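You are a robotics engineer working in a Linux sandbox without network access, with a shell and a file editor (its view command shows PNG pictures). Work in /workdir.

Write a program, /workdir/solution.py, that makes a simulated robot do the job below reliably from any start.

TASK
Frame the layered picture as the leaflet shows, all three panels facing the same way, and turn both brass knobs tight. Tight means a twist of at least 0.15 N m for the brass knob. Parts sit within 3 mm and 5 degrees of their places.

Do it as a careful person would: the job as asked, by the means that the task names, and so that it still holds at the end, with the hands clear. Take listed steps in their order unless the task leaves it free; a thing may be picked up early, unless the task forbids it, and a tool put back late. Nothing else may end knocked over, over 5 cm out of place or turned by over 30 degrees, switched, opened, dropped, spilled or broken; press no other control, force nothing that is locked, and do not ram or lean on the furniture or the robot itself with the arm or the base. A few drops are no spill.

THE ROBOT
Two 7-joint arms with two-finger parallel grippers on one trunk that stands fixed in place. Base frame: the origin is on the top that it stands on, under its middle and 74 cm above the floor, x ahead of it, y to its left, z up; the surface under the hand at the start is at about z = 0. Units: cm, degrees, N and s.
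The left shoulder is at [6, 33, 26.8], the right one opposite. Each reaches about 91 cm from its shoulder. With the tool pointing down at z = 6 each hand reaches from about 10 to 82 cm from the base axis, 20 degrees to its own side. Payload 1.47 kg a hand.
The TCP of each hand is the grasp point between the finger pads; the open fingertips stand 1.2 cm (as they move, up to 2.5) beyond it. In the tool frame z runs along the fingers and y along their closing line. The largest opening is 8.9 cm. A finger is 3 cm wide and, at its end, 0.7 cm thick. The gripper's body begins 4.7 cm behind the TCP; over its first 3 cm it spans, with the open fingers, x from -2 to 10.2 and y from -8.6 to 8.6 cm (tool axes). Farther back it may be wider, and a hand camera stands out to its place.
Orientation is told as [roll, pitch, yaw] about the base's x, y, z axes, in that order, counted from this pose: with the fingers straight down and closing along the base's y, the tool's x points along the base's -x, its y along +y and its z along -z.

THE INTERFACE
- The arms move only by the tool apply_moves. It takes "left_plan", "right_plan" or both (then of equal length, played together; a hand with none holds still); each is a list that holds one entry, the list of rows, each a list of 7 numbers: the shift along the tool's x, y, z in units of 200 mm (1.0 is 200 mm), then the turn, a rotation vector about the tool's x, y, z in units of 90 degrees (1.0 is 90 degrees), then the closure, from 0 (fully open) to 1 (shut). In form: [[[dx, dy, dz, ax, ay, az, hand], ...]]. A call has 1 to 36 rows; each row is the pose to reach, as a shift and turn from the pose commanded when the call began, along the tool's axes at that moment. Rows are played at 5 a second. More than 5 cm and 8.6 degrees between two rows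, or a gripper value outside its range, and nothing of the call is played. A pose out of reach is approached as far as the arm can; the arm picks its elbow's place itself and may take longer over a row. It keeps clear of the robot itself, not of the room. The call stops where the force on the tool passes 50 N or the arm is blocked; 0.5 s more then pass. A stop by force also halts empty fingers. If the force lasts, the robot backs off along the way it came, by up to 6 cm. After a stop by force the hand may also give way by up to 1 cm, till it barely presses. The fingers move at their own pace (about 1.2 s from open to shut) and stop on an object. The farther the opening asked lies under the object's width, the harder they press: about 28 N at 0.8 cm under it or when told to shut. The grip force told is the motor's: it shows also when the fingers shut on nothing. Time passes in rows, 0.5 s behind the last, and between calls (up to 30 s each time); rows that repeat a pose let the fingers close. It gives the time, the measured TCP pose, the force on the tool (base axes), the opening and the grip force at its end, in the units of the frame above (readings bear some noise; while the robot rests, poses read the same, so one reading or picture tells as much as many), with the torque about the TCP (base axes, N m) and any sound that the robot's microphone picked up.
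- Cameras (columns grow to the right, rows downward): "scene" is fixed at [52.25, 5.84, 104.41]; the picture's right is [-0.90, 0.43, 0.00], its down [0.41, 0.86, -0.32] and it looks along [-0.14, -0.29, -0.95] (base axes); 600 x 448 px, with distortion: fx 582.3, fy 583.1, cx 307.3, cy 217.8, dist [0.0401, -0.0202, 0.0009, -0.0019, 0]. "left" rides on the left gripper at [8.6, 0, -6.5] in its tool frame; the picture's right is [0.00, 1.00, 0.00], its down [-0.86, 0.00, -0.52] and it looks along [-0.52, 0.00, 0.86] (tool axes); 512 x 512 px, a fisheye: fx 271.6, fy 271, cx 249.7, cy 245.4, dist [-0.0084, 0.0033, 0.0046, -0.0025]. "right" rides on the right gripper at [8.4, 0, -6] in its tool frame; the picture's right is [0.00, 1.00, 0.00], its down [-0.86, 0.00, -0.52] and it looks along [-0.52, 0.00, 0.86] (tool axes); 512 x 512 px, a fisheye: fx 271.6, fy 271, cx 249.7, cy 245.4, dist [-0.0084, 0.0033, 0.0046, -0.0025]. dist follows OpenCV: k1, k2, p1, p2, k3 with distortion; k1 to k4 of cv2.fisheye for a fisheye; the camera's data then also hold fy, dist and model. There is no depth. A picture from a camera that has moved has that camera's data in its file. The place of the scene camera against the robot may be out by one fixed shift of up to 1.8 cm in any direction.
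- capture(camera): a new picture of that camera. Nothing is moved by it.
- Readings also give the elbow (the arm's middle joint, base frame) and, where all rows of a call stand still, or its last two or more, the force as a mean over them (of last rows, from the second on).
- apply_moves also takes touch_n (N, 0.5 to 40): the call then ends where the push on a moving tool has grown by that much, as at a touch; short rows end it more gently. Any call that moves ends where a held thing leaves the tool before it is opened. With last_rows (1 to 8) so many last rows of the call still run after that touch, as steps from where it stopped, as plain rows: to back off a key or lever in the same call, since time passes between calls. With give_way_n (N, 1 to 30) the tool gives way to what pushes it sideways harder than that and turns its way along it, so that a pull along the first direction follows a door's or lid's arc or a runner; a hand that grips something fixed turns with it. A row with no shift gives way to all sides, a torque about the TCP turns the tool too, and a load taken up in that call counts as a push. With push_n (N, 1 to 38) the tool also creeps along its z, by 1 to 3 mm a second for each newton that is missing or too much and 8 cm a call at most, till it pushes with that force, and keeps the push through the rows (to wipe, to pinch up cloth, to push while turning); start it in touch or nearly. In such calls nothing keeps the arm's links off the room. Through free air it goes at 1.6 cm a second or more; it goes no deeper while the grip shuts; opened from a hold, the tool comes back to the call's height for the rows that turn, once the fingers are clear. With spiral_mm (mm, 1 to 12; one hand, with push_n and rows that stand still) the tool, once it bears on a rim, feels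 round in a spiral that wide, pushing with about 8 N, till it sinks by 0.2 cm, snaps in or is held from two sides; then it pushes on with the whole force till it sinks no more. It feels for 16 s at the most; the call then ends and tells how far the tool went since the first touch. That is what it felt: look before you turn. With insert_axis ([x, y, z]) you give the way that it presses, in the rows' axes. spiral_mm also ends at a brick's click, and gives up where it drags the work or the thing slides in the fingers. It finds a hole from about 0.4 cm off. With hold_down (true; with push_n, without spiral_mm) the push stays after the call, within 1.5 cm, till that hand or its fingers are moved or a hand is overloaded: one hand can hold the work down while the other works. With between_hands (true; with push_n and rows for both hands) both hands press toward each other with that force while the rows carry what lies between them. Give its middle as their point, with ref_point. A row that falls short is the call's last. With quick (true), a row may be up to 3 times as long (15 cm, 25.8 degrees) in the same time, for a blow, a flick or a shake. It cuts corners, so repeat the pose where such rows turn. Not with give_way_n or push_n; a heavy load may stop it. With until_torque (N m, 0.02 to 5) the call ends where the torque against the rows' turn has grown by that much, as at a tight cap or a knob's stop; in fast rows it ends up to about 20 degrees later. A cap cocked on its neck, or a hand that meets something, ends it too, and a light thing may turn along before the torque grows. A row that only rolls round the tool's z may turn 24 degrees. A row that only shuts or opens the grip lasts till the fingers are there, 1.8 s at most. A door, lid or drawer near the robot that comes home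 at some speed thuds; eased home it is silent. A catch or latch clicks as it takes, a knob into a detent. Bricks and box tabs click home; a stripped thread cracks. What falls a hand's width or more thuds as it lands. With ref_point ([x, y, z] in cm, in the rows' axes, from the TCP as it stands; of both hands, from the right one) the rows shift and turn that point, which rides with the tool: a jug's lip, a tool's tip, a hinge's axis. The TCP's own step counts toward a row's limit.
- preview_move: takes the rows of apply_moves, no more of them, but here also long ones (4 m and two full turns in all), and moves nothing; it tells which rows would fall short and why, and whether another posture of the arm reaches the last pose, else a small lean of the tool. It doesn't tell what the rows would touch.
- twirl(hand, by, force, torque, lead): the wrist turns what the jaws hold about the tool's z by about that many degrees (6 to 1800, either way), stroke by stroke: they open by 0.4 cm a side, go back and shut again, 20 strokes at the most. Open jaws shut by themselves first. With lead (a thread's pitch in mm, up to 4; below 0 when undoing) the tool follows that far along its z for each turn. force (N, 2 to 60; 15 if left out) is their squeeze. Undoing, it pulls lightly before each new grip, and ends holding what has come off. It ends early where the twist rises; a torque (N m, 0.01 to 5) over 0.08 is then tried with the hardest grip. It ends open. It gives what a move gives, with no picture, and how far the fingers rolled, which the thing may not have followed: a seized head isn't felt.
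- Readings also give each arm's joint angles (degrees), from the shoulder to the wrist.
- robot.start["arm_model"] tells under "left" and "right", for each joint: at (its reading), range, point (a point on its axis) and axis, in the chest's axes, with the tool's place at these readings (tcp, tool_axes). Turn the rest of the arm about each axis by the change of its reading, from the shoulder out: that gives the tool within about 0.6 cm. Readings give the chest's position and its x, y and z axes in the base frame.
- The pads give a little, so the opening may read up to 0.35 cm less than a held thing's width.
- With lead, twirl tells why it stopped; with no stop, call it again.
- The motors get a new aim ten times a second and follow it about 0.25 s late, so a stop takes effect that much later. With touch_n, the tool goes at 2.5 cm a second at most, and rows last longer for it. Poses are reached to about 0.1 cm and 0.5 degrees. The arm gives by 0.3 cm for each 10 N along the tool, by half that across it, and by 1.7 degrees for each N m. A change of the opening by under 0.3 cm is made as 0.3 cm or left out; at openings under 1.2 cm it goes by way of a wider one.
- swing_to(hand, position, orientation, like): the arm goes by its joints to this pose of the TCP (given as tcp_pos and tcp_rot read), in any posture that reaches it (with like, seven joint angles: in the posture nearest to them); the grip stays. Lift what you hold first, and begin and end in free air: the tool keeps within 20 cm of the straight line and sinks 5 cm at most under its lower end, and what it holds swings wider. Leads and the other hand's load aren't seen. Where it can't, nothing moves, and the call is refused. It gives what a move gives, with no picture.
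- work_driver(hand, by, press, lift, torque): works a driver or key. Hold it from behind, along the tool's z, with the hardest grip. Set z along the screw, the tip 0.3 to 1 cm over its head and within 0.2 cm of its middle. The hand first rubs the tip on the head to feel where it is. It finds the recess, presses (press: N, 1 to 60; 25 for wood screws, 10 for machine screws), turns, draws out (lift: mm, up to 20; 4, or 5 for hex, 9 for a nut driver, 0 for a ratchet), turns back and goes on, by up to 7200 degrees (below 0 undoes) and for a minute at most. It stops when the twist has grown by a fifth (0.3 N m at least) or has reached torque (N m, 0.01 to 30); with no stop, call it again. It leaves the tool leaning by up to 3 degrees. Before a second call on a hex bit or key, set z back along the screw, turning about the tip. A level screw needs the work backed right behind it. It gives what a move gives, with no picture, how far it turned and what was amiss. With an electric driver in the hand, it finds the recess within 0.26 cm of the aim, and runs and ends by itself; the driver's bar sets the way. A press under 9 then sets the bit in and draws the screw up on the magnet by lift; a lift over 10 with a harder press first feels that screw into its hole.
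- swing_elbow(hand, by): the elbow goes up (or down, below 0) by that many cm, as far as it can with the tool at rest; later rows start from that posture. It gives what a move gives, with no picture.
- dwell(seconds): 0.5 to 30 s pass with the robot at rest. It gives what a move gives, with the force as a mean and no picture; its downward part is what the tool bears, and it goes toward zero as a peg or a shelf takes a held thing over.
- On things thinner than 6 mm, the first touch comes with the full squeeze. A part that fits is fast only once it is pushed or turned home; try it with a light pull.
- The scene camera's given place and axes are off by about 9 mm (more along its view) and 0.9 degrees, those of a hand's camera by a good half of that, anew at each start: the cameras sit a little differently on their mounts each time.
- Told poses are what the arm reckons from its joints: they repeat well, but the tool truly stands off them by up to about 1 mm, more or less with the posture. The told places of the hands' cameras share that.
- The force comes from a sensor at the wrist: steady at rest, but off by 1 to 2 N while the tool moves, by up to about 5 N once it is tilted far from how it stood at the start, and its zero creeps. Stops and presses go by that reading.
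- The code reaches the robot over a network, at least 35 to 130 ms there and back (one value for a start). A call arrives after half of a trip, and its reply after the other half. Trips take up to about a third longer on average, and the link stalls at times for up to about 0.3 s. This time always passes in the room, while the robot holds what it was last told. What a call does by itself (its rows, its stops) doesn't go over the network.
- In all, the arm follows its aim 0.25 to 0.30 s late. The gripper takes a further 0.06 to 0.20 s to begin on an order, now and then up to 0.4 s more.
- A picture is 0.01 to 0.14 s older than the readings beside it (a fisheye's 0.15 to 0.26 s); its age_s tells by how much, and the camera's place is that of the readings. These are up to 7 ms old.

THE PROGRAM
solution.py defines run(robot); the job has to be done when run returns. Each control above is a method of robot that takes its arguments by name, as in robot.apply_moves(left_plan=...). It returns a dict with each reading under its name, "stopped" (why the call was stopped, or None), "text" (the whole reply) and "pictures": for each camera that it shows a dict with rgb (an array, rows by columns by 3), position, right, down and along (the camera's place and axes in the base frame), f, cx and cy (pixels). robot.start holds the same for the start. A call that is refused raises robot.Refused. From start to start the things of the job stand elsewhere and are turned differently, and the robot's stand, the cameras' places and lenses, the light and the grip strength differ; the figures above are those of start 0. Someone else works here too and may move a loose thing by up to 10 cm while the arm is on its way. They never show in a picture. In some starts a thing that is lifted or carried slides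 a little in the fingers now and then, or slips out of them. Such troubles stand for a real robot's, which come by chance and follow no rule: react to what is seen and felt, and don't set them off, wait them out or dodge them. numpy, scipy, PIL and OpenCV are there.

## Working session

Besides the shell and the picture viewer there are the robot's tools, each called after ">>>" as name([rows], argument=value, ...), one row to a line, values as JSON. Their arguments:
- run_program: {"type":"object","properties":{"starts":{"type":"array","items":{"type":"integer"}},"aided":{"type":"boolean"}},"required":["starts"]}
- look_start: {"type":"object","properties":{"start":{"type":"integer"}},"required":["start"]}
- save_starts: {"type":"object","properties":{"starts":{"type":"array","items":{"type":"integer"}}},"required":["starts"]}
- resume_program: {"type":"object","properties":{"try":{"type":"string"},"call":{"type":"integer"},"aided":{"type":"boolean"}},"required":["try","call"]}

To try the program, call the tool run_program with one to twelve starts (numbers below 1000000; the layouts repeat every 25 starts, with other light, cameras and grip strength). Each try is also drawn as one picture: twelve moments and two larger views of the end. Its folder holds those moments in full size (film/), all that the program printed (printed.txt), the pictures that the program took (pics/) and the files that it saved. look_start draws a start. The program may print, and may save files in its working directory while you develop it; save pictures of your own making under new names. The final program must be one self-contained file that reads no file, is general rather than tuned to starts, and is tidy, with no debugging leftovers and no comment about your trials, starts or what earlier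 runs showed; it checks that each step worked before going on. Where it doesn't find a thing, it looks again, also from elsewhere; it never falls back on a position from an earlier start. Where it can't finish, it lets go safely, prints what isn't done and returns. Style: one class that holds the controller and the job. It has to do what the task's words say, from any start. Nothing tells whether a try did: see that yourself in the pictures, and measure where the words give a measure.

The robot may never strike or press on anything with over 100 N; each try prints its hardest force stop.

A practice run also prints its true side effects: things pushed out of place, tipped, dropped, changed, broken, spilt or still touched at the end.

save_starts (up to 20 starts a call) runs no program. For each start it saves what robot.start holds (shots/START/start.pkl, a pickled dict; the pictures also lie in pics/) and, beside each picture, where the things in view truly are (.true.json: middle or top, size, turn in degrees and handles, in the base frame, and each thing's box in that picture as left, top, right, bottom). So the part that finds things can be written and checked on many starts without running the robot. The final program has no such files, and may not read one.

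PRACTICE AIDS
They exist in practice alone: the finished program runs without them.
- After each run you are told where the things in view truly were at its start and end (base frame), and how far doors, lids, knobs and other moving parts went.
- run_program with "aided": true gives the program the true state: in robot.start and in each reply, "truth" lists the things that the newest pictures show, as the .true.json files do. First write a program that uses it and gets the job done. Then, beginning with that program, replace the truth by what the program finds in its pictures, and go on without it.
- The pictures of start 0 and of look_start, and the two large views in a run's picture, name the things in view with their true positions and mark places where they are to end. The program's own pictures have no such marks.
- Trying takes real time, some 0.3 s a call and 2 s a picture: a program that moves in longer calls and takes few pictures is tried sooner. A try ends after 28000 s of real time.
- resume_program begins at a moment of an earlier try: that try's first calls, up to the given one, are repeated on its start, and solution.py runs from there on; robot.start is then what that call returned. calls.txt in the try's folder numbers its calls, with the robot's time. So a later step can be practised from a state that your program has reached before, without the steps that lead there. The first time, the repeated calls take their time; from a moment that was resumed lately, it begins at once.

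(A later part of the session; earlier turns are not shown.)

```bash
cd /workdir && cat src/2_motion.py
```

```text
class PictureFramer:
    """The robot's controller and its job. A step that doesn't work raises a RuntimeError."""

    def __init__(self, robot):
        self.robot = robot
        self.reading = robot.start
        self.aim = {}
        self.closure = dict.fromkeys(HANDS, 0.0)
        self.parked = set()
        self.balked = {hand: [] for hand in HANDS}
        self.mount = {}
        self.calibrated = set()
        self.things = []
        self.wall = boxes()
        self.table = np.ones(GRID.shape[:2], bool)
        self.bare = ~self.table

    def all_of(self, *kinds):
        return [thing for thing in self.things if thing.kind in kinds]

    @property
    def plinth(self):
        return self.all_of('plinth')[0]

    def steps_left(self):
        return STEPS[sum(thing.done for thing in self.things):]

    def family(self, thing):
        """The thing and all that sits in it."""
        return [thing] + [other for other in self.things if other.base is thing]

    def others(self, things):
        return [other for other in self.things if not any(other is thing for thing in things)]

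    def relocate(self, thing, pose):
        change = pose @ inverse(thing.pose)
        for member in self.family(thing)[1:]:
            member.pose = change @ member.pose
        thing.pose = pose

    # ------------------------------------------------------------ moving

    def tool(self, hand):
        axes = Rotation.from_euler('xyz', self.reading[hand + '_tcp_rot'], degrees=True).as_matrix()
        return make_pose(self.reading[hand + '_tcp_pos'], axes) @ TOOL_DOWN

    def commanded(self, hand):
        """The pose that the tool was last told to take; it rests a little off it."""
        return self.aim.setdefault(hand, self.tool(hand))

    def width(self, hand):
        return self.reading[hand + '_grip_width']

    def joints(self, hand):
        return np.array(self.reading[hand + '_joint angles'], float)

    def held(self, hand):
        return [thing for thing in self.things if thing.hand == hand]

    def hand_solid(self, hand):
        """The gripper and what it holds, in the tool frame."""
        return np.vstack([gripper_boxes(self.width(hand))] + [
            place_boxes(thing.hold, SHAPES[thing.kind].solid) for thing in self.held(hand)])

    def arm_solid(self, hand):
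        return np.vstack([column_boxes(hand), arm_boxes(hand, self.joints(hand)),
                          place_boxes(self.tool(hand), self.hand_solid(hand))])

    def obstacles(self, hand, ignore=()):
        things = [solid_of(thing) for thing in self.others([*ignore, *self.held(hand)])]
        return np.vstack([TRUNK, self.wall, keep_out(OTHER[hand], 14.5)] + things)

    def note(self, reply):
        """Takes in a reply's readings. True if the call ran to its end."""
        self.reading = reply
        for hand in HANDS:
            distance, angle = apart(self.commanded(hand), self.tool(hand))
            if reply['stopped'] or distance > 0.45 or angle > 2:
                del self.aim[hand]
        if 'left the tool' in (reply['stopped'] or ''):
            self.reading = {**self.robot.dwell(seconds=2), 'stopped': reply['stopped']}
        for hand in HANDS:
            for thing in self.held(hand):
                thing.pose = self.tool(hand) @ thing.hold
                if self.width(hand) < 0.6 * thing.grasp.width:
                    thing.hand, thing.base, thing.fallen = None, None, True
                    thing.pose = shift(z=-lowest(solid_of(thing))) @ thing.pose
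                    raise RuntimeError(f'the {thing.kind} slipped out of the fingers')
        return not reply['stopped']

    def play(self, hand, path, **options):
        """Plays a row for each pose of the path. True if nothing stopped it."""
        for first in range(0, len(path), 36):
            start, poses = self.commanded(hand), path[first:first + 36]
            rows = [(step_between(start, pose) / ROW_UNITS).tolist() + [self.closure[hand]] for pose in poses]
            self.aim[hand] = poses[-1]
            if not self.note(self.robot.apply_moves(**{hand + '_plan': [rows]}, **options)):
                return False
        return True

    def glide(self, hand, *poses, pace=3.5, **options):
        """Moves in straight lines through the poses, by `pace` cm a row. True if nothing stopped it."""
        path, last = [], self.commanded(hand)
        for pose in poses:
            step = step_between(last, pose)
            count = int(max(np.linalg.norm(step[:3]), np.linalg.norm(step[3:]) / 2.3) / pace) + 1
            path += [last @ twist(step * k / count) for k in range(1, count + 1)]
            last = pose
        return self.play(hand, path, **options)

    def move(self, hand, *poses, **options):
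        """Glides through free air."""
        if not self.glide(hand, *poses, **options) or apart(self.tool(hand), poses[-1])[0] > 0.6:
            self.balked[hand].append(poses[-1])
            raise RuntimeError(f'the {hand} hand did not get through: {self.reading["stopped"] or "out of reach"}')

    def roll(self, hand, tool, pace, **options):
        """Rolls the tool to the pose's turn, by `pace` degrees a row. True if nothing stopped it."""
        degrees = step_between(self.commanded(hand), tool)[5]
        turns = turn('z', np.linspace(0, degrees, int(abs(degrees) / pace) + 2)[1:])
        return self.play(hand, self.commanded(hand) @ turns, **options)

    def hover(self, hand, tool, point):
        """Comes down to the pose, and corrects the aim till the point (in the tool frame) is right
        over its place: the joints stick a little."""
        self.glide(hand, shift(z=0.4) @ tool, tool, pace=0.4)
        for _ in range(4):
            miss = (place(tool, point) - place(self.tool(hand), point))[:2]
            if np.abs(miss).max() < 0.035:
                break
            self.glide(hand, shift(*(0.7 * miss)) @ self.commanded(hand))

    def grip(self, hand, opening):
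        closure = float(1 - opening / FULL_OPENING)
        if closure != self.closure[hand]:
            self.closure[hand] = closure
            self.play(hand, [self.commanded(hand)])

    def swing(self, hand, joints):
        """Goes to the posture by the joints; in halves if that is far from straight, or is refused."""
        postures = np.linspace(self.joints(hand), joints, 3)
        tools = link_poses(hand, postures)[3]
        first, middle, last = tools[:, :3, 3]
        if np.linalg.norm(middle - (first + last) / 2) < 12 and middle[2] > min(first[2], last[2]) - 2:
            angles = Rotation.from_matrix((tools[2] @ TOOL_DOWN)[:3, :3]).as_euler('xyz', degrees=True)
            try:
                reply = self.robot.swing_to(hand=hand, position=last.tolist(), orientation=angles.tolist(),
                                            like=joints.tolist())
                self.aim[hand] = tools[2]
                if self.note(reply):
                    return
                raise RuntimeError(f'the {hand} arm was stopped: {self.reading["stopped"]}')
            except self.robot.Refused:
                if np.ptp(postures, axis=0).max() < 12:
                    raise
        self.swing(hand, postures[1])
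        self.swing(hand, joints)

    def travel(self, hand, joints):
        """Takes the arm to the posture, clear of everything."""
        self.park(OTHER[hand])
        self.parked.discard(hand)
        self.take_route(hand, joints)

    def take_route(self, hand, joints):
        for refusals in range(5):
            route = next(itertools.islice(self.routes(hand, joints), 2 * refusals, None), None)
            if route is None:
                break
            with contextlib.suppress(self.robot.Refused):
                for posture, straight in route:
                    tool = link_poses(hand, posture)[3]
                    if not straight:
                        self.swing(hand, posture)
                    elif not self.glide(hand, tool):
                        raise RuntimeError(f'the {hand} arm was stopped: {self.reading["stopped"]}')
                    if apart(self.tool(hand), tool)[0] > 0.6:
                        break
                else:
                    return
        self.balked[hand].append(link_poses(hand, joints)[3])
        raise RuntimeError(f'no free way was found for the {hand} arm')

    def park(self, hand):
        """Folds the arm up, away from the work."""
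        if hand in self.parked:
            return
        tools = np.array([self.ready_pose(hand, 28, azimuth, 40) for azimuth in range(-120, 121, 10)])
        costs, postures = self.postures(hand, [tools], self.hand_solid(hand), self.obstacles(hand), 2.5)
        work = np.array([thing.pose[:3, 3] for thing in self.others(self.all_of('leaflet'))] + [SHOULDER[OTHER[hand]]])
        costs -= np.linalg.norm(tools[:, None, :2, 3] - work[:, :2], axis=2).min(1).clip(0, 38) / 10
        costs += np.abs(postures - self.joints(hand))[:, 0] / 500
        if costs.min() == np.inf:
            raise RuntimeError(f'there is no room to fold the {hand} arm up')
        self.take_route(hand, postures[costs.argmin()])
        self.parked.add(hand)

    @staticmethod
    def ready_pose(hand, radius, azimuth, height, spin=0):
        """A pose with the tool pointing down, at a distance and a bearing from the shoulder."""
        return flat_pose(*SHOULDER[hand][:2], height, azimuth) @ flat_pose(radius, 0, 0, 180 + spin) @ TOOL_DOWN

    # ------------------------------------------------------------ planning

    def postures(self, hand, stages, gripper, obstacles, margin):
        """For tool poses that run through the stages, the cost (infinite if it can't be done)
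        and the posture at the last stage. Poses like those that the arm has balked at cost more."""
        count = len(stages[0])
        gripper = np.broadcast_to(gripper, (count,) + gripper.shape[-2:])
        gaps = np.full(count, 4.0)
        for tools in stages + [(a + b) / 2 for a, b in zip(stages, stages[1:])]:
            free = gaps > margin
            solid = place_boxes(tools[free], gripper[free])
            gaps[free] = np.min([gaps[free], clearance(solid, obstacles, margin + 1), lowest(solid)], 0)
        index, joints = all_postures(hand, stages[0][gaps > margin], 8)
        index, cost = np.nonzero(gaps > margin)[0][index], strain(joints)
        order = np.lexsort((cost, index))
        rank = np.arange(len(order)) - np.searchsorted(index[order], index[order])
        costs, postures = np.full(count, np.inf), np.zeros((count, 7))
        for batch in (order[rank < 2], order[(rank >= 2) & (rank % 2 == 0)]):
            batch = batch[cost[batch] + 1 < costs[index[batch]]]
            which, posture, total = index[batch], joints[batch], cost[batch]
            for tools in stages:
                posture, reached = follow(hand, posture, tools[which])
                arm = arm_boxes(hand, posture)
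                room = np.min([clearance(arm, obstacles) - 1, lowest(arm) - 1,
                               self_clearance(hand, posture, gripper[which])], 0)
                total = np.maximum(total, strain(posture) + 2 * ramp(room, 2.5, 0))
                which, posture, total = (v[reached & (room > 0)] for v in (which, posture, total))
            for k in np.argsort(-total):
                if total[k] < costs[which[k]]:
                    costs[which[k]], postures[which[k]] = total[k], posture[k]
        for pose in self.balked[hand]:
            costs += 3 * ramp(np.abs((np.array(stages) - pose) * (20, 20, 20, 1)).max((2, 3)).min(0), 12, 2)
        return costs + ramp(gaps, margin + 0.7, margin), postures

    def routes(self, hand, goal):
        """Clear routes to the posture, the shortest first: straight up, by the joints, straight down.
        A route is a list of postures, each with whether the tool goes there in a straight line."""
        start, gripper = self.joints(hand), self.hand_solid(hand)
        obstacles = np.vstack([self.obstacles(hand), grown(self.arm_solid(OTHER[hand]), 1)])

        def room(postures, leeway=1.5):
            solid = np.concatenate([arm_boxes(hand, postures), place_boxes(link_poses(hand, postures)[3], gripper)], 1)
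            return solid[..., :3], np.min([clearance(solid, obstacles, 3), lowest(solid) - 3,
                                           self_clearance(hand, postures, gripper) + leeway], 0)

        ends, end_room = room(np.array([start, goal]))

        def clear(first, last, leeway=1.5):
            places, gaps = room(np.linspace(first, last, int(np.abs(last - first).max() / 3) + 3)[1:], leeway)
            gone = np.linalg.norm(places[:, None] - ends, axis=3).max(2)
            return np.all(gaps > np.minimum(2.5, (np.minimum(end_room * 0.8, end_room - 0.1) + 0.06 * gone).min(1)))

        def lifts(posture):
            found = [posture]
            while len(found) < 7:
                higher, reached = follow(hand, found[-1][None], shift(z=5) @ link_poses(hand, found[-1])[3])
                if not reached[0] or not clear(found[-1], higher[0], 2.8):
                    break
                found.append(higher[0])
            return found

        def length(*postures):
            return np.linalg.norm(np.diff(postures, axis=0) * (1, 1, 1, 1, 0.6, 0.6, 0.4), axis=1).sum()

        def join(out, back):
            postures = out + back[::-1]
            return ([(out[0], True)] * (out[0] is not start) + [(posture, False) for posture in postures[1:]]
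                    + [(goal, True)] * (back[0] is not goal))

        trees = [[[posture] for posture in lifts(end)] for end in (start, goal)]
        for out, back in sorted(itertools.product(*trees), key=lambda pair: length(start, *pair[0], *pair[1], goal)):
            if clear(out[-1], back[-1]):
                yield join(out, back)
        # Detours grow at random from both ends till they meet.
        chance = np.random.default_rng(0)
        for side, spread in zip(itertools.cycle((1, -1)), np.linspace(8, 35, 1200)):
            own, other = trees[::side]
            root, target = (tree[chance.integers(len(tree))][-1] for tree in (own, other))
            via = root + chance.uniform(0, 0.6) * (target - root) + chance.normal(0, spread, 7)
            if joint_room(via).min() > 5 and room(via[None])[1][0] > 2.9:
                branches = sorted(own, key=lambda branch: length(*branch) / 2 + length(branch[-1], via))[:3]
                branch = next((branch for branch in branches if clear(branch[-1], via)), None)
                if branch:
                    own.append(branch + [via])
                    facing = min(other, key=lambda branch: length(branch[-1], via))
                    if clear(via, facing[-1]):
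                        yield join(*(own[-1], facing)[::side])

    def ways(self, thing, spot, hand, grasps, margin=0.12):
        """For each grasp that can do it, the best way to take the thing from the spot or set it there."""
        if not grasps or np.linalg.norm(spot_pose(spot, spot.poses[0])[:3, 3] - SHOULDER[hand]) > 100:
            return []
        tools = np.array([spot_pose(spot, pose) @ grasp.pose for pose in spot.poses for grasp in grasps])
        gripper = np.array([grasp.solid for grasp in grasps] * len(spot.poses))
        rolls = np.array([-2, -1, 0, 1, 2, 1, 0]) * STROKE / 4 if thing.kind == 'knob' and spot.depth else [0]
        stages = [tools @ turn('z', roll) for roll in rolls] + [*way_out(tools, spot.depth)]
        costs, postures = self.postures(hand, stages, gripper, self.obstacles(hand, [thing]), margin)
        middles = np.repeat([middle_of(new_thing(thing.kind, spot_pose(spot, pose))) for pose in spot.poses], len(grasps), 0)
        costs += 0.15 * np.abs(np.cross(middles - (tools @ (0, 0, PAD_MIDDLE, 1))[:, :3], tools[:, :3, 1])[:, 2])
        costs = costs.reshape(len(spot.poses), -1) + spot.costs[:, None]
        return [Record(cost=costs[k, g] + grasp.cost / 2, hand=hand, grasp=grasp, spot=spot, pose=spot.poses[k],
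                       drop=spot.drops[k], joints=postures[k * len(grasps) + g])
                for g, (grasp, k) in enumerate(zip(grasps, costs.argmin(0))) if costs[k, g] < np.inf]

    def transfers(self, thing, source, targets, grasps):
        """For each target that can be reached, the cheapest pair of ways that takes the thing there."""
        found = {}
        for hand in HANDS:
            effort = 0.7 * (hand in self.parked) + 1.0 * (hand not in self.calibrated)
            picks = sorted(self.ways(thing, source, hand, grasps), key=lambda way: way.cost)[:200]
            picks = {id(way.grasp): way for way in picks}
            for k, target in enumerate(targets):
                for put in self.ways(thing, target, hand, [way.grasp for way in picks.values()]):
                    pick = picks[id(put.grasp)]
                    doubt = sum(2 * ramp(np.dot(apart(grasp.pose, put.grasp.pose), (10, 1)), 30, 0)
                                for grasp in thing.failed)
                    transfer = Record(cost=effort + pick.cost + put.cost + doubt, pick=pick, put=put)
                    if k not in found or transfer.cost < found[k].cost:
                        found[k] = transfer
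        return sorted(found.values(), key=lambda transfer: transfer.cost)

    def plan(self, thing):
        """The transfer that takes the thing to its goal, or else to a rest from which it can go on."""
        grasps, source, goals = GRASPS[thing.kind], self.source(thing), self.goals(thing.kind)
        exact = [grasp for grasp in grasps if grasp.exact]
        options = self.transfers(thing, source, goals, exact)[:1]
        if not options or options[0].cost > 6:
            for transfer in self.transfers(thing, source, self.rests(thing), grasps)[:8]:
                onward = self.transfers(thing, transfer.put.spot, goals, exact)
                transfer.cost += 2.5 + (onward[0].cost if onward else 20)
                options.append(transfer)
        return min(options, key=lambda option: option.cost, default=None)

    def plan_push(self, panel):
        """The shortest push on an edge that brings a lying panel to where it can be grasped: the hand,
        its posture above the edge, and the tool's poses at the start and at the end."""
        ground, middle = self.ground_under(panel), middle_of(panel)
        level = pose_along(middle * (1, 1, 0), panel.pose[2, 1] * Z, panel.pose[:3, 0]) @ turn('x', 90)
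        level = level @ shift(*-place(inverse(panel.pose), middle))
        fixed = np.vstack([TRUNK, self.wall, *map(column_boxes, HANDS), *map(solid_of, self.others([panel]))])
        grasps, height = [grasp for grasp in GRASPS[panel.kind] if grasp.width > 1], panel_top(panel.kind, -1.5)
        sides = [(PANEL_HALF * X + height / 2 * Z, -X), (-PANEL_HALF * X + height / 2 * Z, X), (0 * Z, Z), (height * Z, -Z)]
        chance = np.random.default_rng(0)
        yaws, leans, rolls, aside = chance.uniform(-1, 1, (4, 1500)) * [[180], [45], [25], [1.5]]
        tools = turn('z', yaws) @ TOOL_DOWN @ turn('y', leans) @ turn('x', rolls) @ shift(z=-fingertip(0))
        tools[:, 2, 3] -= lowest(place_boxes(tools, gripper_boxes(0)))
        for askew, distance, (rim, inward) in itertools.product((0, -20, 20), range(3, 24, 2), sides):
            ahead = unit(place(turn('z', askew), level[:3, :3] @ inward))
            path = np.array([shift(*(k * ahead)) for k in range(distance + 2)])
            gaps = clearance(place_boxes(path, solid_of(panel)), fixed)
            end = place(path[-2], solid_of(panel)[:, :3])
            if gaps.min() < min(gaps[0], 0) - 0.7 or on_map(np.float32(self.table), end + 6 * ahead).min() < 1:
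                continue
            spot = new_spot(None, [shift(z=on_map(ground, end).max() + 0.2) @ path[-2] @ level], OVER_RACK)
            if not any(self.ways(panel, spot, hand, grasps) for hand in HANDS):
                continue
            point = place(panel.pose, rim)
            point[2] = max(on_map(ground, point + path[:, :3, 3]).max() + 0.15, point[2] - 1)
            first = tools.copy()
            first[:, :3, 3] += point + aside[:, None] * np.cross(Z, ahead) - 2.5 * ahead
            last = shift(*((distance + 2.5) * ahead)) @ first
            stages = [*way_out(last, OVER_RACK)[::-1], last, first, *way_out(first, OVER_RACK)]
            for hand in HANDS:
                costs, postures = self.postures(hand, stages, gripper_boxes(0), self.obstacles(hand, [panel]), 0.1)
                k = np.argmin(costs + 2 * np.abs(aside) + 10 * tools[:, 2, 2])
                if costs[k] < np.inf:
                    return hand, postures[k], first[k], last[k]
        raise RuntimeError(f'no way was found to take hold of the {panel.kind}')
```

```bash
cd /workdir && cat src/3_vision.py
```

```text
    # ------------------------------------------------------------ seeing

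    def snap(self, hand):
        """A picture from the hand's camera, taken once the arm has come to rest."""
        self.note(self.robot.dwell(seconds=0.5))
        return self.make_view(hand, self.robot.capture(camera=hand)['pictures'][hand])

    def make_view(self, hand, picture):
        if hand not in self.mount:
            axes = Rotation.from_matrix(np.column_stack([picture[name] for name in ('right', 'down', 'along')]))
            self.mount[hand] = inverse(self.tool(hand)) @ make_pose(picture['position'], axes.as_matrix())
        gripper = place_boxes(self.tool(hand), grown(gripper_boxes(self.width(hand))[:10], 0.12))
        robot = np.vstack([gripper, grown(TRUNK, 0.5), column_boxes(hand), self.arm_solid(OTHER[hand]),
                           arm_boxes(hand, self.joints(hand))])
        rows, columns = np.indices(picture['rgb'].shape[:2])
        inside = np.hypot(columns - picture['cx'], rows - picture['cy']) < 1.05 * picture['f']
        inside = cv2.erode(inside.astype(np.uint8), np.ones((9, 9)), borderValue=0)
        return Record(hand=hand, lens=picture, tool=self.tool(hand), robot=robot, inside=inside,
                      light=None, materials=None)

    def camera(self, view):
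        return view.tool @ self.mount[view.hand]

    def nearest_views(self, views, point, count):
        """Those of the views that show the point best, the very best last."""
        def cost(view):
            camera = self.camera(view)
            screens = np.vstack([view.robot] + [solid_of(t) for t in self.all_of('leaflet')])
            unseen = (not sample(view.inside, project(view.lens, camera, point[None]))[0]
                      or hidden(point[None], camera[:3, 3], screens)[0])
            return np.linalg.norm(camera[:3, 3] - point) + 1000 * unseen + 25 * (view.hand not in self.calibrated)
        return sorted(views, key=cost, reverse=True)[-count:]

    def look_round(self, points, distance, ignore=(), hands=HANDS, spin=0.0):
        """Gives one view of the points after the other, from different sides. With spin, the hand
        is also turned differently for each."""
        middle, options = points.mean(0), []
        for hand in sorted(hands, key=lambda hand: hand in self.parked):
            tools = np.array([
                flat_pose(*middle, yaw) @ TOOL_DOWN @ turn('y', lean)
                @ shift(*(-distance * scale * unit(np.array([x, y, 1])) - self.mount[hand][:3, 3]))
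                for yaw in range(0, 360, 30) for lean in (-20, 0, 20) for x in (0.1, -0.5) for y in (-0.5, 0, 0.5)
                for scale in (1, 1.35)])
            costs, postures = self.postures(hand, [tools], self.hand_solid(hand), self.obstacles(hand), 3)
            eyes, screens = (tools @ self.mount[hand])[:, :3, 3], self.obstacles(hand, ignore)
            for k in np.nonzero(costs < np.inf)[0]:
                unseen = hidden(points, eyes[k], np.vstack([screens, column_boxes(hand)]))
                costs[k] += 4 * unseen.mean() + 2 * (np.linalg.norm(eyes[k] - middle) / distance - 1)
            options.append((np.sort(costs)[30], hand, tools, eyes, costs, postures))
            if options[-1][0] < 1.5:
                break
        _, hand, tools, eyes, costs, postures = min(options, key=lambda option: option[0])
        if len(hands) > 1:
            self.calibrate(hand)
        while costs.min() < np.inf:
            k = np.argmin(costs + np.linalg.norm(postures - self.joints(hand), axis=1) / 200)
            self.travel(hand, postures[k])
            yield self.snap(hand)
            costs += 2 * ramp(angle_between(eyes - middle, eyes[k] - middle), 60, 5)
            costs += spin * ramp(angle_between(tools[:, :3, 0], tools[k, :3, 0]), 150, 0)
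        raise RuntimeError('there is no place to look from')

    def find_edges(self, thing, view, camera, reach, screens):
        """Looks for the thing's edges within `reach` pixels of where its pose puts them."""
        shape = SHAPES[thing.kind]
        eye = place(inverse(thing.pose), camera[:3, 3])
        slots = self.free_slots(thing)[::2] if thing.kind == 'rack' and self.all_of(*PANELS) else []
        rows = np.vstack([shape.edges, *round_edges(thing.kind, eye),
                          *(hole_edges(place(slot, SLOT_RIM), Z, PALE, 1, 0.7) for slot in slots)])
        sight = unit(eye - rows[:, :3])
        first, second = np.sum(rows[:, 6:9] * sight, 1) > 0, np.sum(rows[:, 9:12] * sight, 1) > 0
        crease = first & second
        outline = ANY if thing.kind in PANELS and not on_edge(thing) else rows[:, 12]
        contrast = np.where(crease, rows[:, 13], outline).astype(int)
        inward = -rows[:, 9:12] - rows[:, 6:9] * ~crease[:, None]
        across = unit(np.cross(sight, rows[:, 3:6]))
        across *= np.where(np.sum(across * inward, 1) < 0, -1, 1)[:, None]
        points = place(thing.pose, rows[:, :3])
        across, along = across @ thing.pose[:3, :3].T, rows[:, 3:6] @ thing.pose[:3, :3].T
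        pixel, ahead, inner = project(view.lens, camera, np.stack(
            [points, points + 0.01 * along, points + 0.01 * across]))
        seen = (first | second) & (contrast != NONE) & (sample(view.inside, pixel) > 0)
        if thing.kind != 'knob':
            screens = np.vstack([screens, grown(solid_of(thing), -0.03)])
        if seen.any():
            seen[seen] = ~hidden(points[seen], camera[:3, 3], np.vstack([screens, view.robot]))
        if not seen.any():
            return None
        pixel, contrast, tangent = pixel[seen], contrast[seen], (ahead - pixel)[seen] * 100
        weight = np.minimum(np.linalg.norm(tangent, axis=1), 16) * rows[seen, 14] / 10
        tangent = unit(tangent)
        normal = tangent[:, ::-1] * (1, -1)
        scale = np.sum((inner[seen] - pixel) * normal, 1) * 100
        normal *= np.sign(scale)[:, None]

        if view.light is None:
            view.light = cv2.GaussianBlur((view.lens['rgb'] / np.float32(255)) ** np.float32(2.2), (0, 0), 0.7)
        steps = np.arange(-np.ceil(reach) - 2, np.ceil(reach) + 2.1, 0.5)
        line = pixel[:, None] + steps[:, None] * normal[:, None]
        profile = sum(sample(view.light, line + k * tangent[:, None], cv2.INTER_CUBIC) for k in (-1.5, 0, 1.5)) / 3
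        slope = np.linalg.norm(profile[:, 4:-2] - profile[:, 2:-4], axis=2)
        tone = np.log(np.maximum(profile, 0) + 0.004) / 2.2
        jump, steps = tone[:, 7:-1] - tone[:, 1:-7], steps[4:-4]
        jump = np.where((contrast == ANY)[:, None], 0.7 * np.linalg.norm(jump, axis=2),
                        np.maximum(np.sum(jump * CONTRAST[contrast][:, None], 2), 0))
        before, here, after = slope[:, :-2], slope[:, 1:-1], slope[:, 2:]
        strength = jump ** 2 / (jump ** 2 + 0.12 ** 2) * ((here >= before) & (here > after))
        best = np.arange(len(pixel)), (strength * np.exp(-(steps / reach) ** 2)).argmax(1)
        bend = np.minimum(before[best] - 2 * here[best] + after[best], -1e-9)
        offset = steps[best[1]] + np.clip(0.25 * (before[best] - after[best]) / bend, -0.25, 0.25)
        return Record(points=points[seen], gain=across[seen] * np.abs(scale)[:, None], offset=offset,
                      strength=strength[best], weight=weight, faint=(crease[seen] & (contrast == ANY)))

    def fit(self, thing, views, reaches=(8, 5, 3, 2, 1.5), slack=LOOSE, calibrate=()):
        """Moves the thing with all that sits in it, and the mounts of the cameras to calibrate, till
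        its edges lie on those in the views. Each view but the last may be a little off as a whole,
        as the arm's readings are.

        Gives the weight of the edges in sight (seen), the share of them that was met (match), and
        the weight of those met less a part of those missed (evidence).
        """
        members = self.family(thing)
        screens = [grown(np.vstack([boxes()] + [solid_of(t) for t in self.others([member])]), -0.08)
                   for member in members]
        pivot = (thing.pose if thing.kind in PANELS and slack is not LOOSE else
                 self.tool(thing.hand) @ shift(z=PAD_MIDDLE) if thing.hand else shift(*middle_of(thing)))
        tools = [view.tool for view in views]
        errors = [(0.4, 0.4) if view.hand not in {*self.calibrated, *calibrate} else
                  (0.001, 0.001) if view is views[-1] and not calibrate else (0.045, 0.07) for view in views]
        spread = np.r_[slack, (1, 1, 1, 0.7, 0.7, 0.7) * len(calibrate), np.repeat(errors, 3)]
        moved = np.zeros(len(spread))
        for reach in reaches:
            normal, right, tally = np.diag(spread ** -2.0), -moved / spread ** 2, np.zeros(3)
            for (member, screen), (k, view) in itertools.product(zip(members, screens), enumerate(views)):
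                camera = tools[k] @ self.mount[view.hand]
                edges = self.find_edges(member, view, camera, reach, screen)
                if edges is None:
                    continue
                blocks = {0: (pivot, 1), 1 + len(calibrate) + k: (tools[k], -1)}
                if view.hand in calibrate:
                    blocks[1 + calibrate.index(view.hand)] = (camera, -1)
                columns = np.concatenate([6 * block + np.arange(6) for block in blocks])
                slopes = np.hstack([sign * part @ frame[:3, :3] for frame, sign in blocks.values() for part in (
                    edges.gain, np.radians(np.cross(edges.points - frame[:3, 3], edges.gain)))])
                weight = edges.weight * edges.strength / (max(0.4, reach / 2.5) ** 2 + edges.offset ** 2)
                normal[np.ix_(columns, columns)] += slopes.T @ (slopes * weight[:, None])
                right[columns] += slopes.T @ (weight * edges.offset)
                met, plain = edges.strength * np.exp(-(edges.offset / 1.2) ** 2), edges.weight * ~edges.faint
                tally += plain.sum(), plain @ met, edges.weight @ (met - np.where(edges.faint, 0.15, 0.35))
            change = np.linalg.solve(normal, right)
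            moved += change
            steps = iter(change.reshape(-1, 6))
            self.relocate(thing, pivot @ twist(next(steps)) @ inverse(pivot) @ thing.pose)
            for hand in calibrate:
                self.mount[hand] = self.mount[hand] @ twist(next(steps))
            tools = [tool @ twist(next(steps)) for tool in tools]
        return Record(seen=tally[0], match=tally[1] / (tally[0] + 1), evidence=tally[2], pose=thing.pose)

    def best_fit(self, thing, poses, views, *settings):
        """Fits the thing from each of the poses and keeps the fit with most evidence. Its lead tells
        how far it is ahead of the next."""
        fits = []
        for pose in poses:
            self.relocate(thing, pose)
            fits.append(self.fit(thing, views, *settings))
        fits.sort(key=lambda fit: -fit.evidence)
        fits[0].lead = fits[0].evidence - fits[min(1, len(fits) - 1)].evidence
        self.relocate(thing, fits[0].pose)
        return fits[0]

    def refresh(self, thing, view):
        """Corrects the pose of a thing, which may have been moved or have slid, by one new view.
        False if the view shows that it isn't there."""
        before, pads = thing.pose, view.tool @ shift(z=PAD_MIDDLE)
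        if not thing.hand:
            slack, starts, reaches = FLAT, [before], (16, 11, 7, 5, 3, 2, 1.5)
        elif thing.kind in (*PANELS, 'knob'):
            slack, starts, reaches = LEVEL, [before @ shift(x) for x in np.arange(-1.5, 1.6, 0.25)], (8, 5, 3, 2, 1.5)
        else:
            slack, reaches = GRIPPED, (10, 6, 4, 3, 2, 1.5)
            starts = [pads @ shift(x, 0, z) @ turn('y', angle) @ inverse(pads) @ before
                      for x in (0, -0.7, 0.7) for z in (0, 0.7) for angle in range(-15, 16, 5)]
        near = self.best_fit(thing, [before], [view], reaches[-4 if thing.hand else -3:], np.minimum(slack, KNOWN))
        far = self.best_fit(thing, starts, [view], reaches, slack)
        if near.seen < (25 if thing.kind in ('plinth', 'rack') else 6):
            self.relocate(thing, before)
            return True
        fit = far if far.match > max(near.match + 0.06, 0.45) and far.evidence > near.evidence + 1 else near
        self.relocate(thing, fit.pose)
        if thing.hand:
            thing.hold = inverse(view.tool) @ thing.pose
        return fit.match > (0.28 if thing.kind == 'knob' else 0.4 if thing.kind == 'plinth' else 0.33)

    def cover(self, view, solid):
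        """The pixels of the view that the boxes cover."""
        mask = np.zeros_like(view.inside)
        for box in corners(solid):
            outline = project(view.lens, self.camera(view), ((box[:, None] + box) / 2).reshape(-1, 3))
            if sample(view.inside, outline).any():
                cv2.fillConvexPoly(mask, cv2.convexHull(outline.astype(np.int32)), 1)
        return mask

    def plan_map(self, views, names, height, screens=()):
        """For each cell of the grid at this height, the share of the views that show these materials."""
        points = np.dstack([GRID, np.full(GRID.shape[:2], height, np.float32)])
        shown, total = np.zeros((2,) + GRID.shape[:2], np.float32)
        for view in views:
            camera, usable = self.camera(view), view.inside & ~self.cover(view, np.vstack([view.robot, *screens]))
            pixels = project(view.lens, camera, points)
            weight = sample(usable, pixels) * (2500 / np.sum((points - np.float32(camera[:3, 3])) ** 2, -1)) ** 1.5
            shown += weight * sample(self.material(view, names), pixels) / 255
            total += weight
        return shown / (total + 0.05)

    def material(self, view, names):
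        if view.materials is None:
            view.materials = materials(view.lens['rgb'])
        return np.max([view.materials[name] for name in names], axis=0)

    def footprint(self, solid, margin):
        """The grid's cells that lie under the boxes."""
        mask = np.zeros(GRID.shape[:2], np.uint8)
        for box in corners(grown(solid, margin)):
            cells = np.round((box[:, :2] - GRID[0, 0]) / CELL).astype(np.int32)
            cv2.fillConvexPoly(mask, cv2.convexHull(cells), 1)
        return mask > 0

    def ground_under(self, thing):
        """A map of the heights of the table and of the low things that this one may lie on."""
        ground = np.zeros(GRID.shape[:2], np.float32)
        for box in np.vstack([solid_of(other) for other in self.others([thing])]):
            top = np.float32(corners(box)[:, 2].max())
            ground = np.maximum(ground, self.footprint(box[None], -0.3) * top * (top < 4))
        return ground

    def open_map(self, views, names, height, without=()):
        """A plan map of the table that leaves out the leaflet, the frame and the known things of some kinds."""
        screens = [solid_of(t)[:2] for t in self.all_of('leaflet')] + [solid_of(t) for t in self.things if t.done]
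        plan = self.plan_map(views, names, height, [grown(solid, 0.7) for solid in screens])
        for thing in self.all_of(*without):
            plan[self.footprint(solid_of(thing), 0.4)] *= 0.3
        return plan * self.table

    # ------------------------------------------------------------ finding the things

    def find(self, kind, views, guesses=()):
        """Looks in the views for one more thing of this kind, where it usually is and at the guessed
        poses, and adds it to the known ones."""
        propose, reaches, slack, least = {
            'leaflet': (self.leaflet_poses, (20, 14, 10, 6, 4, 3, 2), FLAT, 0.25),
            'plinth': (self.plinth_poses, WIDE, FLAT, 0.4),
            'rack': (self.rack_poses, WIDE, FLAT, 0.25),
            'board': (self.board_poses, WIDE, FLAT, 0.2),
            'rail': (self.rail_poses, (8, 5, 3, 2, 1.5), LOOSE, 0.45),
            'post': (self.post_poses, (10, 7, 5, 3, 2, 1.5), LOOSE, 0.4),
            'knob': (self.knob_poses, (8, 5, 3, 2, 1.5), LOOSE, 0.35),
        }.get(kind, (self.panel_poses, (5, 3, 2, 1.5), SLOTTED, 0.35))
        fits, goals = [], self.goals(kind) if kind in self.steps_left()[:1] else []
        usual = [*propose(views, kind), *([spot_pose(goal, goal.poses[0])] for goal in goals)]
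        for poses, *settings in [(poses, reaches, slack) for poses in usual] + [(poses, WIDE, LOOSE) for poses in guesses]:
            thing = new_thing(kind, poses[0])
            fit = self.best_fit(thing, poses, self.nearest_views(views, middle_of(thing), 6), *settings)
            if all(np.linalg.norm(middle_of(thing) - middle_of(twin)) > 1.8 for twin in self.all_of(kind)):
                fits.append(fit)
        fits = [fit for fit in fits if fit.match > least]
        if not fits:
            return None
        best = max(fits, key=lambda fit: fit.evidence / (fit.seen + 20))
        racks = [rack for rack in self.all_of('rack') for slot in rack.pose @ SLOTS
                 if kind in PANELS and np.all(np.abs(step_between(slot, best.pose)) < (0.7, 0.7, 0.35, 10, 2, 3))]
        self.things.append(new_thing(kind, best.pose, *racks))
        return self.things[-1]

    def leaflet_poses(self, views, _):
        layers = []
        for height in (5, 13, 22):
            filled = ramp(self.plan_map(views, ['table', 'floor', 'wood'], height), 0.3, 0.1)
            filled *= ramp(self.plan_map(views, ['pale'], height), 0.15, 0.4)
            y = -9.9 + height * np.tan(np.radians(30))
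            layers.append((filled, [(0.33, 0, y + 1, 40, 2), (-0.2, 0, y - 4, 40, 3),
                                    (-0.06, 25, y, 4, 2), (-0.06, -25, y, 4, 2)]))
        return [[flat_pose(x, y, 0, yaw)] for x, y, yaw in best_matches(layers, range(0, 360, 6), 0, 3, 2, 6)]

    def plinth_poses(self, views, _):
        layers = [(self.open_map(views, ['pale'], PLINTH_TOP), framed(25, 8.5))]
        return [[flat_pose(x, y, 0, yaw)] for x, y, yaw in best_matches(layers, range(0, 180, 6), 0.2, 2, 2)]

    def rack_poses(self, views, _):
        layers = [(self.open_map(views, ['wood', *PANELS], 1.5), framed(21.5, 16, 2, 1.0)),
                  (self.open_map(views, ['black'], 2), [(-1, 0, 0, 24, 19)])]
        return [[flat_pose(x, y, 0, yaw + k) for k in (0, 90)]
                for x, y, yaw in best_matches(layers, range(0, 180, 6), 0.2, 4, 2, 6)]

    def board_poses(self, views, _):
        plan = self.open_map(views, ['wood', 'brass'], 0.8, ['rack']) + 0.5 * self.open_map(views, ['black'], 2)
        return [[flat_pose(x, y, 0, yaw + k) for k in (0, 90, 180, 270)]
                for x, y, yaw in best_matches([(plan, framed(25, 22, 2, 1.0))], range(0, 180, 6), 0.2, 2, 2)]

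    def rail_poses(self, views, _):
        layers = [(self.open_map(views, ['black'], 2, ['rack']), framed(22.6, 4.6))]
        return [[flat_pose(x, y, z, yaw) for z in (1.2, 2.4)]
                for x, y, yaw in best_matches(layers, range(0, 180, 4), 0.35, 3)]

    def post_poses(self, views, _):
        known = ['rail', 'post']
        standing = np.min([self.open_map(views, ['black'], z, known) for z in (5, 9, 13)], axis=0)
        for x, y, _ in best_matches([(standing, [(1, 0, 0, 2, 2), (-0.5, 0, 0, 10, 10)])], [0], 0.25, 4):
            yield [flat_pose(x, y, 2.1, yaw) @ shift(-0.2) for yaw in range(0, 180, 30)]
        lying = self.open_map(views, ['black'], 2.5, known)
        for x, y, yaw in best_matches([(lying, framed(12.5, 4.6))], range(0, 180, 6), 0.3, 3):
            yield [flat_pose(x, y, z, yaw + k) @ turn('y', -90) @ shift(-0.2, 0, -POST_HEIGHT / 2)
                   for k in (0, 180) for z in (1.5, 3.3)]

    def knob_poses(self, views, _):
        layers = [(self.open_map(views, ['brass'], 1.8, ['knob']), [(1, 0, 0, 2, 2), (-0.5, 0, 0, 6, 6)])]
        return [[pose_along((x, y, 1.7), axis, X) for axis in (Z, X, -X, Y, -Y)]
                for x, y, _ in best_matches(layers, [0], 0.2, 4)]

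    def clues(self, view, name):
        """How much each pixel speaks for or against a thing of this material that isn't known yet."""
        alike = self.all_of('leaflet', *{'wood': ('rack', 'board', *PANELS), 'black': ('post', 'rail')}.get(name, ()))
        tall = self.others(self.all_of('rack', 'board', 'plinth'))
        unexplained, open_to_sight = (
            view.inside & ~self.cover(view, np.vstack([view.robot] + [grown(solid_of(t), 0.2) for t in things]))
            for things in (alike, tall))
        share = self.material(view, [name]) / np.float32(255)
        return cv2.GaussianBlur(share * unexplained - (1 - share) * open_to_sight, (0, 0), 2)

    def tumbled_poses(self, views, thing):
        """Poses for a part that may have fallen anyhow. Swarms of poses that rest on the table or on
        something low start round its last one, and close in on those that the clues speak for."""
        solid, chance = SHAPES[thing.kind].solid, np.random.default_rng(len(views))
        middle, size = middle_of(new_thing(thing.kind, np.eye(4))), np.ptp(corners(solid), axis=(0, 1))
        centre, axes, half = unpack(chance.choice(solid, 120, p=unit(solid[:, 12:].prod(1) ** 0.5) ** 2))
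        points = np.float32(centre - middle + (axes @ (half * chance.uniform(-1, 1, half.shape))[..., None])[..., 0])
        ground = self.ground_under(thing)
        names = (thing.kind, 'wood') if thing.kind in PANELS else ('black', 'black')
        clues = [np.dstack([self.clues(view, name) for name in names]) for view in views]
        poses = np.tile(thing.pose @ shift(*middle), (32, 1, 1, 1))
        for spread in np.geomspace(np.linspace(3, 16, 32), 0.15, 24):
            steps = chance.normal(0, spread[:, None, None], (32, 200, 5)) * np.linspace(0, 1, 200)[:, None] ** 0.5
            poses = np.repeat(poses, 200, 1).reshape(-1, 4, 4).astype(np.float32)
            turns, places = poses[:, :3, :3], poses[:, :3, 3]
            turns[:] = Rotation.from_rotvec(steps.reshape(-1, 5)[:, 2:] / 8).as_matrix() @ turns
            places[:, :2] += steps.reshape(-1, 5)[:, :2]
            cloud = points @ np.swapaxes(turns, 1, 2)
            places[:, 2] = np.max(on_map(ground, cloud + places[:, None]) - 1.06 * cloud[..., 2], 1)
            scores = 0
            for view, clue in zip(views, clues):
                sight = ((self.camera(view)[:3, 3] - places)[:, None] @ turns)[:, 0]
                front, back = sample(clue, project(view.lens, self.camera(view), cloud + places[:, None])).mean(1).T
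                area = np.abs(sight) @ (size.prod() / size) / np.linalg.norm(sight, axis=1) ** 3
                scores += area * np.where(sight[:, 1] < 0, front, back)
            best = scores.reshape(32, -1).argmax(1) + 200 * np.arange(32)
            poses, scores = poses[best, None], scores[best]
        for pose in poses[np.argsort(-scores)[:8], 0].astype(float):
            flipped = pose_along(pose[:3, 3], pose[:3, 2], pose[:3, 0]) @ FLIPS @ shift(*-middle)
            yield flipped[flipped[:, 2, 2] > -0.7]

    def perched_poses(self, panel):
        """Poses for a panel that has come down on its lower edge: on the rack, or with one end in a slot."""
        for rack in self.all_of('rack'):
            yield [shift(z=RACK_TOP) @ panel.pose @ shift(0, y) for y in np.arange(-1.5, 1.6, 0.5)]
            for slot, side in itertools.product(self.free_slots(rack), (1, -1)):
                end = rack.pose @ slot @ shift(side * PANEL_HALF, 0, RACK_TOP - RACK_FLOOR)
                yield [end @ turn('x', lean) @ turn('y', -side * (4.5 + 0.33 * out)) @ shift(side * (out - PANEL_HALF))
                       for out in (0.5, 2, 4) for lean in (-4, 4)]

    def panel_poses(self, views, _):
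        return [[rack.pose @ slot] for rack in self.all_of('rack') for slot in self.free_slots(rack)]

    def free_slots(self, rack):
        """The poses that a panel can have in the rack's empty slots."""
        taken = [(inverse(rack.pose) @ panel.pose)[:3, 3] for panel in self.family(rack)[1:]]
        return [slot for slot in SLOTS if all(np.linalg.norm(slot[:3, 3] - point) > 2 for point in taken)]

    def find_table(self, views):
        """Finds the table's strip and its bare parts. The wall rises along the edge behind the leaflet."""
        self.bare = self.open_map(views, ['table'], 0) > 0.5
        backs = (self.all_of('leaflet')[0].pose @ turn('z', np.arange(-45, 45)))[:, :3, 1]
        depths = np.arange(-150, 150)
        profiles = np.array([np.histogram(GRID[self.bare] @ back[:2], depths)[0] for back in backs], np.float32)
        profiles = cv2.blur(profiles, (5, 1))
        best = np.sum((profiles[:, 6:] - profiles[:, :-6]) ** 2, 1).argmax()
        front, rear = depths[np.nonzero(profiles[best] > 0.25 * profiles[best].max())[0][[0, -1]]]
        depth = GRID @ backs[best, :2]
        self.wall = place_boxes(pose_along((0, 0, 0), Z, backs[best]), boxes(rear, rear + 50, -200, 200, 0, 200))
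        reach = np.min([np.linalg.norm(GRID - SHOULDER[hand][:2], axis=-1) for hand in HANDS], 0)
        self.table = (depth > front - 4) & (depth < rear) & (reach < 92) & (reach > 6)
        self.bare &= self.table
```

```bash
cd /workdir && cat src/4_job.py
```

```text
    # ------------------------------------------------------------ the survey

    def survey(self):
        """Looks the table over from high up and finds the things on it."""
        for hand in ('left', 'right'):
            self.move(hand, shift(z=42 - self.tool(hand)[2, 3]) @ self.tool(hand))
        views = []
        for spin in (0, 30, -30):
            views += self.overview(self.swing, spin)
            if self.map_table(views):
                return
        raise RuntimeError('the leaflet, the plinth and the rack were not all found')

    def overview(self, go, spin):
        """Gives views of the whole table, with the hands turned by `spin`; `go` takes an arm to a posture."""
        for hand, *stop in SURVEY:
            tools = self.ready_pose(hand, *stop)[None] @ turn('z', spin)
            (cost,), (posture,) = self.postures(hand, [tools], self.hand_solid(hand), self.obstacles(hand), 1)
            if cost < np.inf:
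                go(hand, posture)
                yield self.snap(hand)

    def map_table(self, views):
        """Finds the table and the things in the views. False if the leaflet, the plinth or the rack is missing."""
        self.things = []
        if not self.find('leaflet', views):
            return False
        self.find_table(views)
        if not self.find('plinth', views):
            return False
        self.fit(self.plinth, views, (10, 6, 4, 3, 2, 1.5), FLAT, HANDS)
        self.calibrated = {'right'}
        # The rack is told from the board by the panels that stand in it.
        while not self.all_of(*PANELS) and self.find('rack', views):
            for kind in reversed(PANELS):
                self.find(kind, views)
        self.things = self.others([rack for rack in self.all_of('rack') if len(self.family(rack)) == 1])
        for kind in ('board', 'rail', 'post', 'post', 'knob', 'knob'):
            self.find(kind, views)
        for panel in self.all_of(*PANELS):
            self.face(panel, views)
        self.calibrated = set()
        return bool(self.all_of('rack'))

    def find_again(self, thing, views):
        """Looks in the views for a thing that has left its place. True if it was found."""
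        known, self.things = self.things, self.others(self.family(thing))
        guesses = list(self.tumbled_poses(views, thing)) if thing.kind in ('post', 'rail', *PANELS) else []
        guesses += self.perched_poses(thing) if thing.kind in PANELS else []
        found = self.find(thing.kind, views, guesses)
        self.things = known
        if found:
            turns = (0, 180) if thing.kind in ('plinth', 'rack') else (0,)
            self.relocate(thing, min(found.pose @ turn('z', turns), key=lambda pose: apart(pose, thing.pose)[1]))
            thing.base, thing.fallen, thing.failed = found.base, False, []
        return found is not None

    def search(self, thing):
        """Looks for a thing that isn't where it was thought to be: round that place, then all over
        the table, then round each of the other things."""
        def round_about(other, count):
            return itertools.islice(self.look_round(middle_of(other) * (1, 1, 0) + circle(0, 2, 10), 32), count)

        nearby, views = round_about(thing, 4), []
        for more in (itertools.islice(nearby, 2), nearby, self.overview(self.travel, 20),
                     *(round_about(other, 3) for other in self.all_of('board', 'plinth', 'rack'))):
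            views += more
            if self.find_again(thing, views):
                return
        raise RuntimeError(f'the {thing.kind} was not found')

    def locate(self, thing):
        """Makes sure where the thing is."""
        for _ in range(3):
            if not thing.fallen and self.examine(thing):
                return
            self.search(thing.base if thing.base and not self.examine(thing.base) else thing)
        raise RuntimeError(f'the {thing.kind} could not be made out')

    def next_of(self, kind):
        """A thing of this kind that isn't in the frame yet; one that lies comes before one that stands."""
        if all(thing.done for thing in self.all_of(kind)):
            landmark = self.next_of('rack') if kind in PANELS else (self.all_of('board') or [self.plinth])[0]
            missing = new_thing(kind, landmark.pose)
            self.search(missing)
            self.things.append(missing)
        return min((thing for thing in self.all_of(kind) if not thing.done), key=lambda thing: thing.pose[2, 2])

    def calibrate(self, hand):
        """Finds how the hand's camera sits on its mount, from views of the plinth."""
        if hand in self.calibrated:
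            return
        self.calibrated.add(hand)
        for _ in range(3):
            mount = self.mount[hand]
            looks = self.look_round(corners(solid_of(self.plinth))[0, 1::2], 22, [self.plinth], [hand], 2.0)
            if self.fit(self.plinth, list(itertools.islice(looks, 4)), (10, 6, 4, 3, 2, 1.5), FLAT, (hand,)).match > 0.5:
                return
            self.mount[hand] = mount
            self.search(self.plinth)
        self.calibrated.remove(hand)
        raise RuntimeError(f'the {hand} camera could not be calibrated')

    # ------------------------------------------------------------ places

    def goals(self, kind):
        """The places in the frame that are open to a part of this kind."""
        plinth, top = self.plinth, PLINTH_TOP + POST_HEIGHT
        if kind == 'rail':
            poses = [flat_pose(0, 0, top + RAIL_HEIGHT / 2, yaw) for yaw in (0, 180)]
            return [new_spot(plinth, poses, STUD_TOP - POST_HEIGHT, final=True)]
        if kind in PANELS:
            groove = shift(0, (PANELS.index(kind) - 1) * GROOVE_PITCH, PLINTH_TOP)
            spots = [new_spot(plinth, [turn('z', yaw) @ groove], POST_HEIGHT, (0, 1, 2, 4), final=True)
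                     for yaw in (0, 180)]
            return [spot for spot in spots if all(apart(spot_pose(spot, spot.poses[0]), panel.pose)[1] < 90
                                                  for panel in self.all_of(*PANELS) if panel.done)]
        if kind == 'post':
            spots = [new_spot(plinth, [turn('z', yaw) @ shift(-SOCKET, 0, PLINTH_TOP)], TENON, final=True)
                     for yaw in (0, 180)]
        else:
            spots = [new_spot(plinth, shift(x, 0, top + RAIL_HEIGHT - KNOB_BASE) @ SPINS, 1.0, final=True)
                     for x in (SOCKET, -SOCKET)]
        return [spot for spot in spots if all(apart(spot_pose(spot, spot.poses[0]), twin.pose)[0] > 5
                                              for twin in self.all_of(kind) if twin.done)]

    def rests(self, thing):
        """The places where a part may be put down to be grasped anew."""
        if thing.kind in PANELS:
            # Laid across the posts, a panel has room for a finger under its upper edge.
            across = [flat_pose(0, 0, PLINTH_TOP + POST_HEIGHT + 0.2, yaw) @ turn('x', face)
                      @ shift(*-middle_of(new_thing(thing.kind, np.eye(4)))) for yaw in (0, 180) for face in (90, -90)]
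            return [new_spot(rack, [slot], RACK_TOP - RACK_FLOOR) for rack in self.all_of('rack')
                    for slot in self.free_slots(rack)] + [new_spot(self.plinth, [pose], 3, costs=20) for pose in across]
        places = [flat_pose(x, y, 0, yaw) for x, y in self.bare_places(thing) for yaw in range(0, 360, 45)]
        if thing.kind == 'rail':
            return [new_spot(None, [pose @ shift(z=RAIL_HEIGHT / 2)]) for pose in places]
        if thing.kind == 'knob':
            return [knob_spot(pose, tilt) for pose in places[::8] for tilt in (0, 90)]
        sockets = [] if thing.misses else self.goals('post')
        return [new_spot(socket.base, [socket.poses[0] @ turn('z', 180)], TENON) for socket in sockets] + [
            new_spot(None, [pose @ shift(z=1) @ turn('y', side) @ shift(-0.2, 0, -POST_HEIGHT / 2)])
            for pose in places for side in (90, -90)]

    def bare_places(self, thing):
        """Places on the bare table, near the plinth, with room for the thing and the hand."""
        bare = self.bare & ~self.footprint(np.vstack([TRUNK] + [solid_of(t) for t in self.others([thing])]), 0)
        room = cv2.distanceTransform(bare.astype(np.uint8), cv2.DIST_L2, 5) * CELL
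        needed = np.linalg.norm(corners(solid_of(thing)) - middle_of(thing), axis=-1).max()
        reach = np.min([np.abs(np.linalg.norm(GRID - SHOULDER[hand][:2], axis=-1) - 45) for hand in HANDS], 0)
        near = np.min([np.linalg.norm(GRID - point[:2], axis=-1) for point in (0 * X, *SHOULDER.values())], 0)
        cost = (np.maximum(reach - 15, 0) + np.maximum(24 - near, 0)
                + np.linalg.norm(GRID - self.plinth.pose[:2, 3], axis=-1) / 10)
        score = np.where(room > needed, np.minimum(room, needed + 8) - cost, -np.inf)
        places = []
        while len(places) < 2 and score.max() > -np.inf:
            places.append(GRID[np.unravel_index(score.argmax(), score.shape)].astype(float))
            score[np.linalg.norm(GRID - places[-1], axis=-1) < 15] = -np.inf
        return places

    def source(self, thing):
        """The place where the thing is now. It may give a little to fingers that come aslant: a panel
        leans in its slot, and a part that lies rolls."""
        base = thing.base or thing
        depth = TENON if thing.kind in ('post', *PANELS) and thing.pose[2, 2] > 0.9 else OVER_RACK * (thing.kind in PANELS)
        for goal in self.goals(thing.kind):
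            offset = (thing.pose - spot_pose(goal, goal.poses[0]))[:3, 3]
            if thing.kind in PANELS and np.linalg.norm(offset[:2]) < 5 and offset[2] > -0.5:
                depth = STUD_TOP - offset[2] if offset[2] > 3 else POST_HEIGHT
            elif np.linalg.norm(offset[:2]) < 1 and offset[2] > -0.5:
                depth = max(depth, goal.depth - offset[2], 0.5)
        if thing.kind == 'knob':
            thing.pose = pose_along(thing.pose[:3, 3], thing.pose[:3, 2], Z)
            return new_spot(thing, SPINS, depth)
        if on_edge(thing):
            leans = np.array([0, -3, 3, -6, 6, -8, 8])
            return new_spot(base, inverse(base.pose) @ upright(thing) @ turn('x', leans), depth, costs=np.abs(leans) / 7)
        rolls = np.array([0] if depth or thing.kind in PANELS else [0, -7, 7, -13, 13])
        return new_spot(thing, turn('x' if thing.kind == 'rail' else 'z', rolls), depth, costs=0.6 * np.abs(rolls))
```

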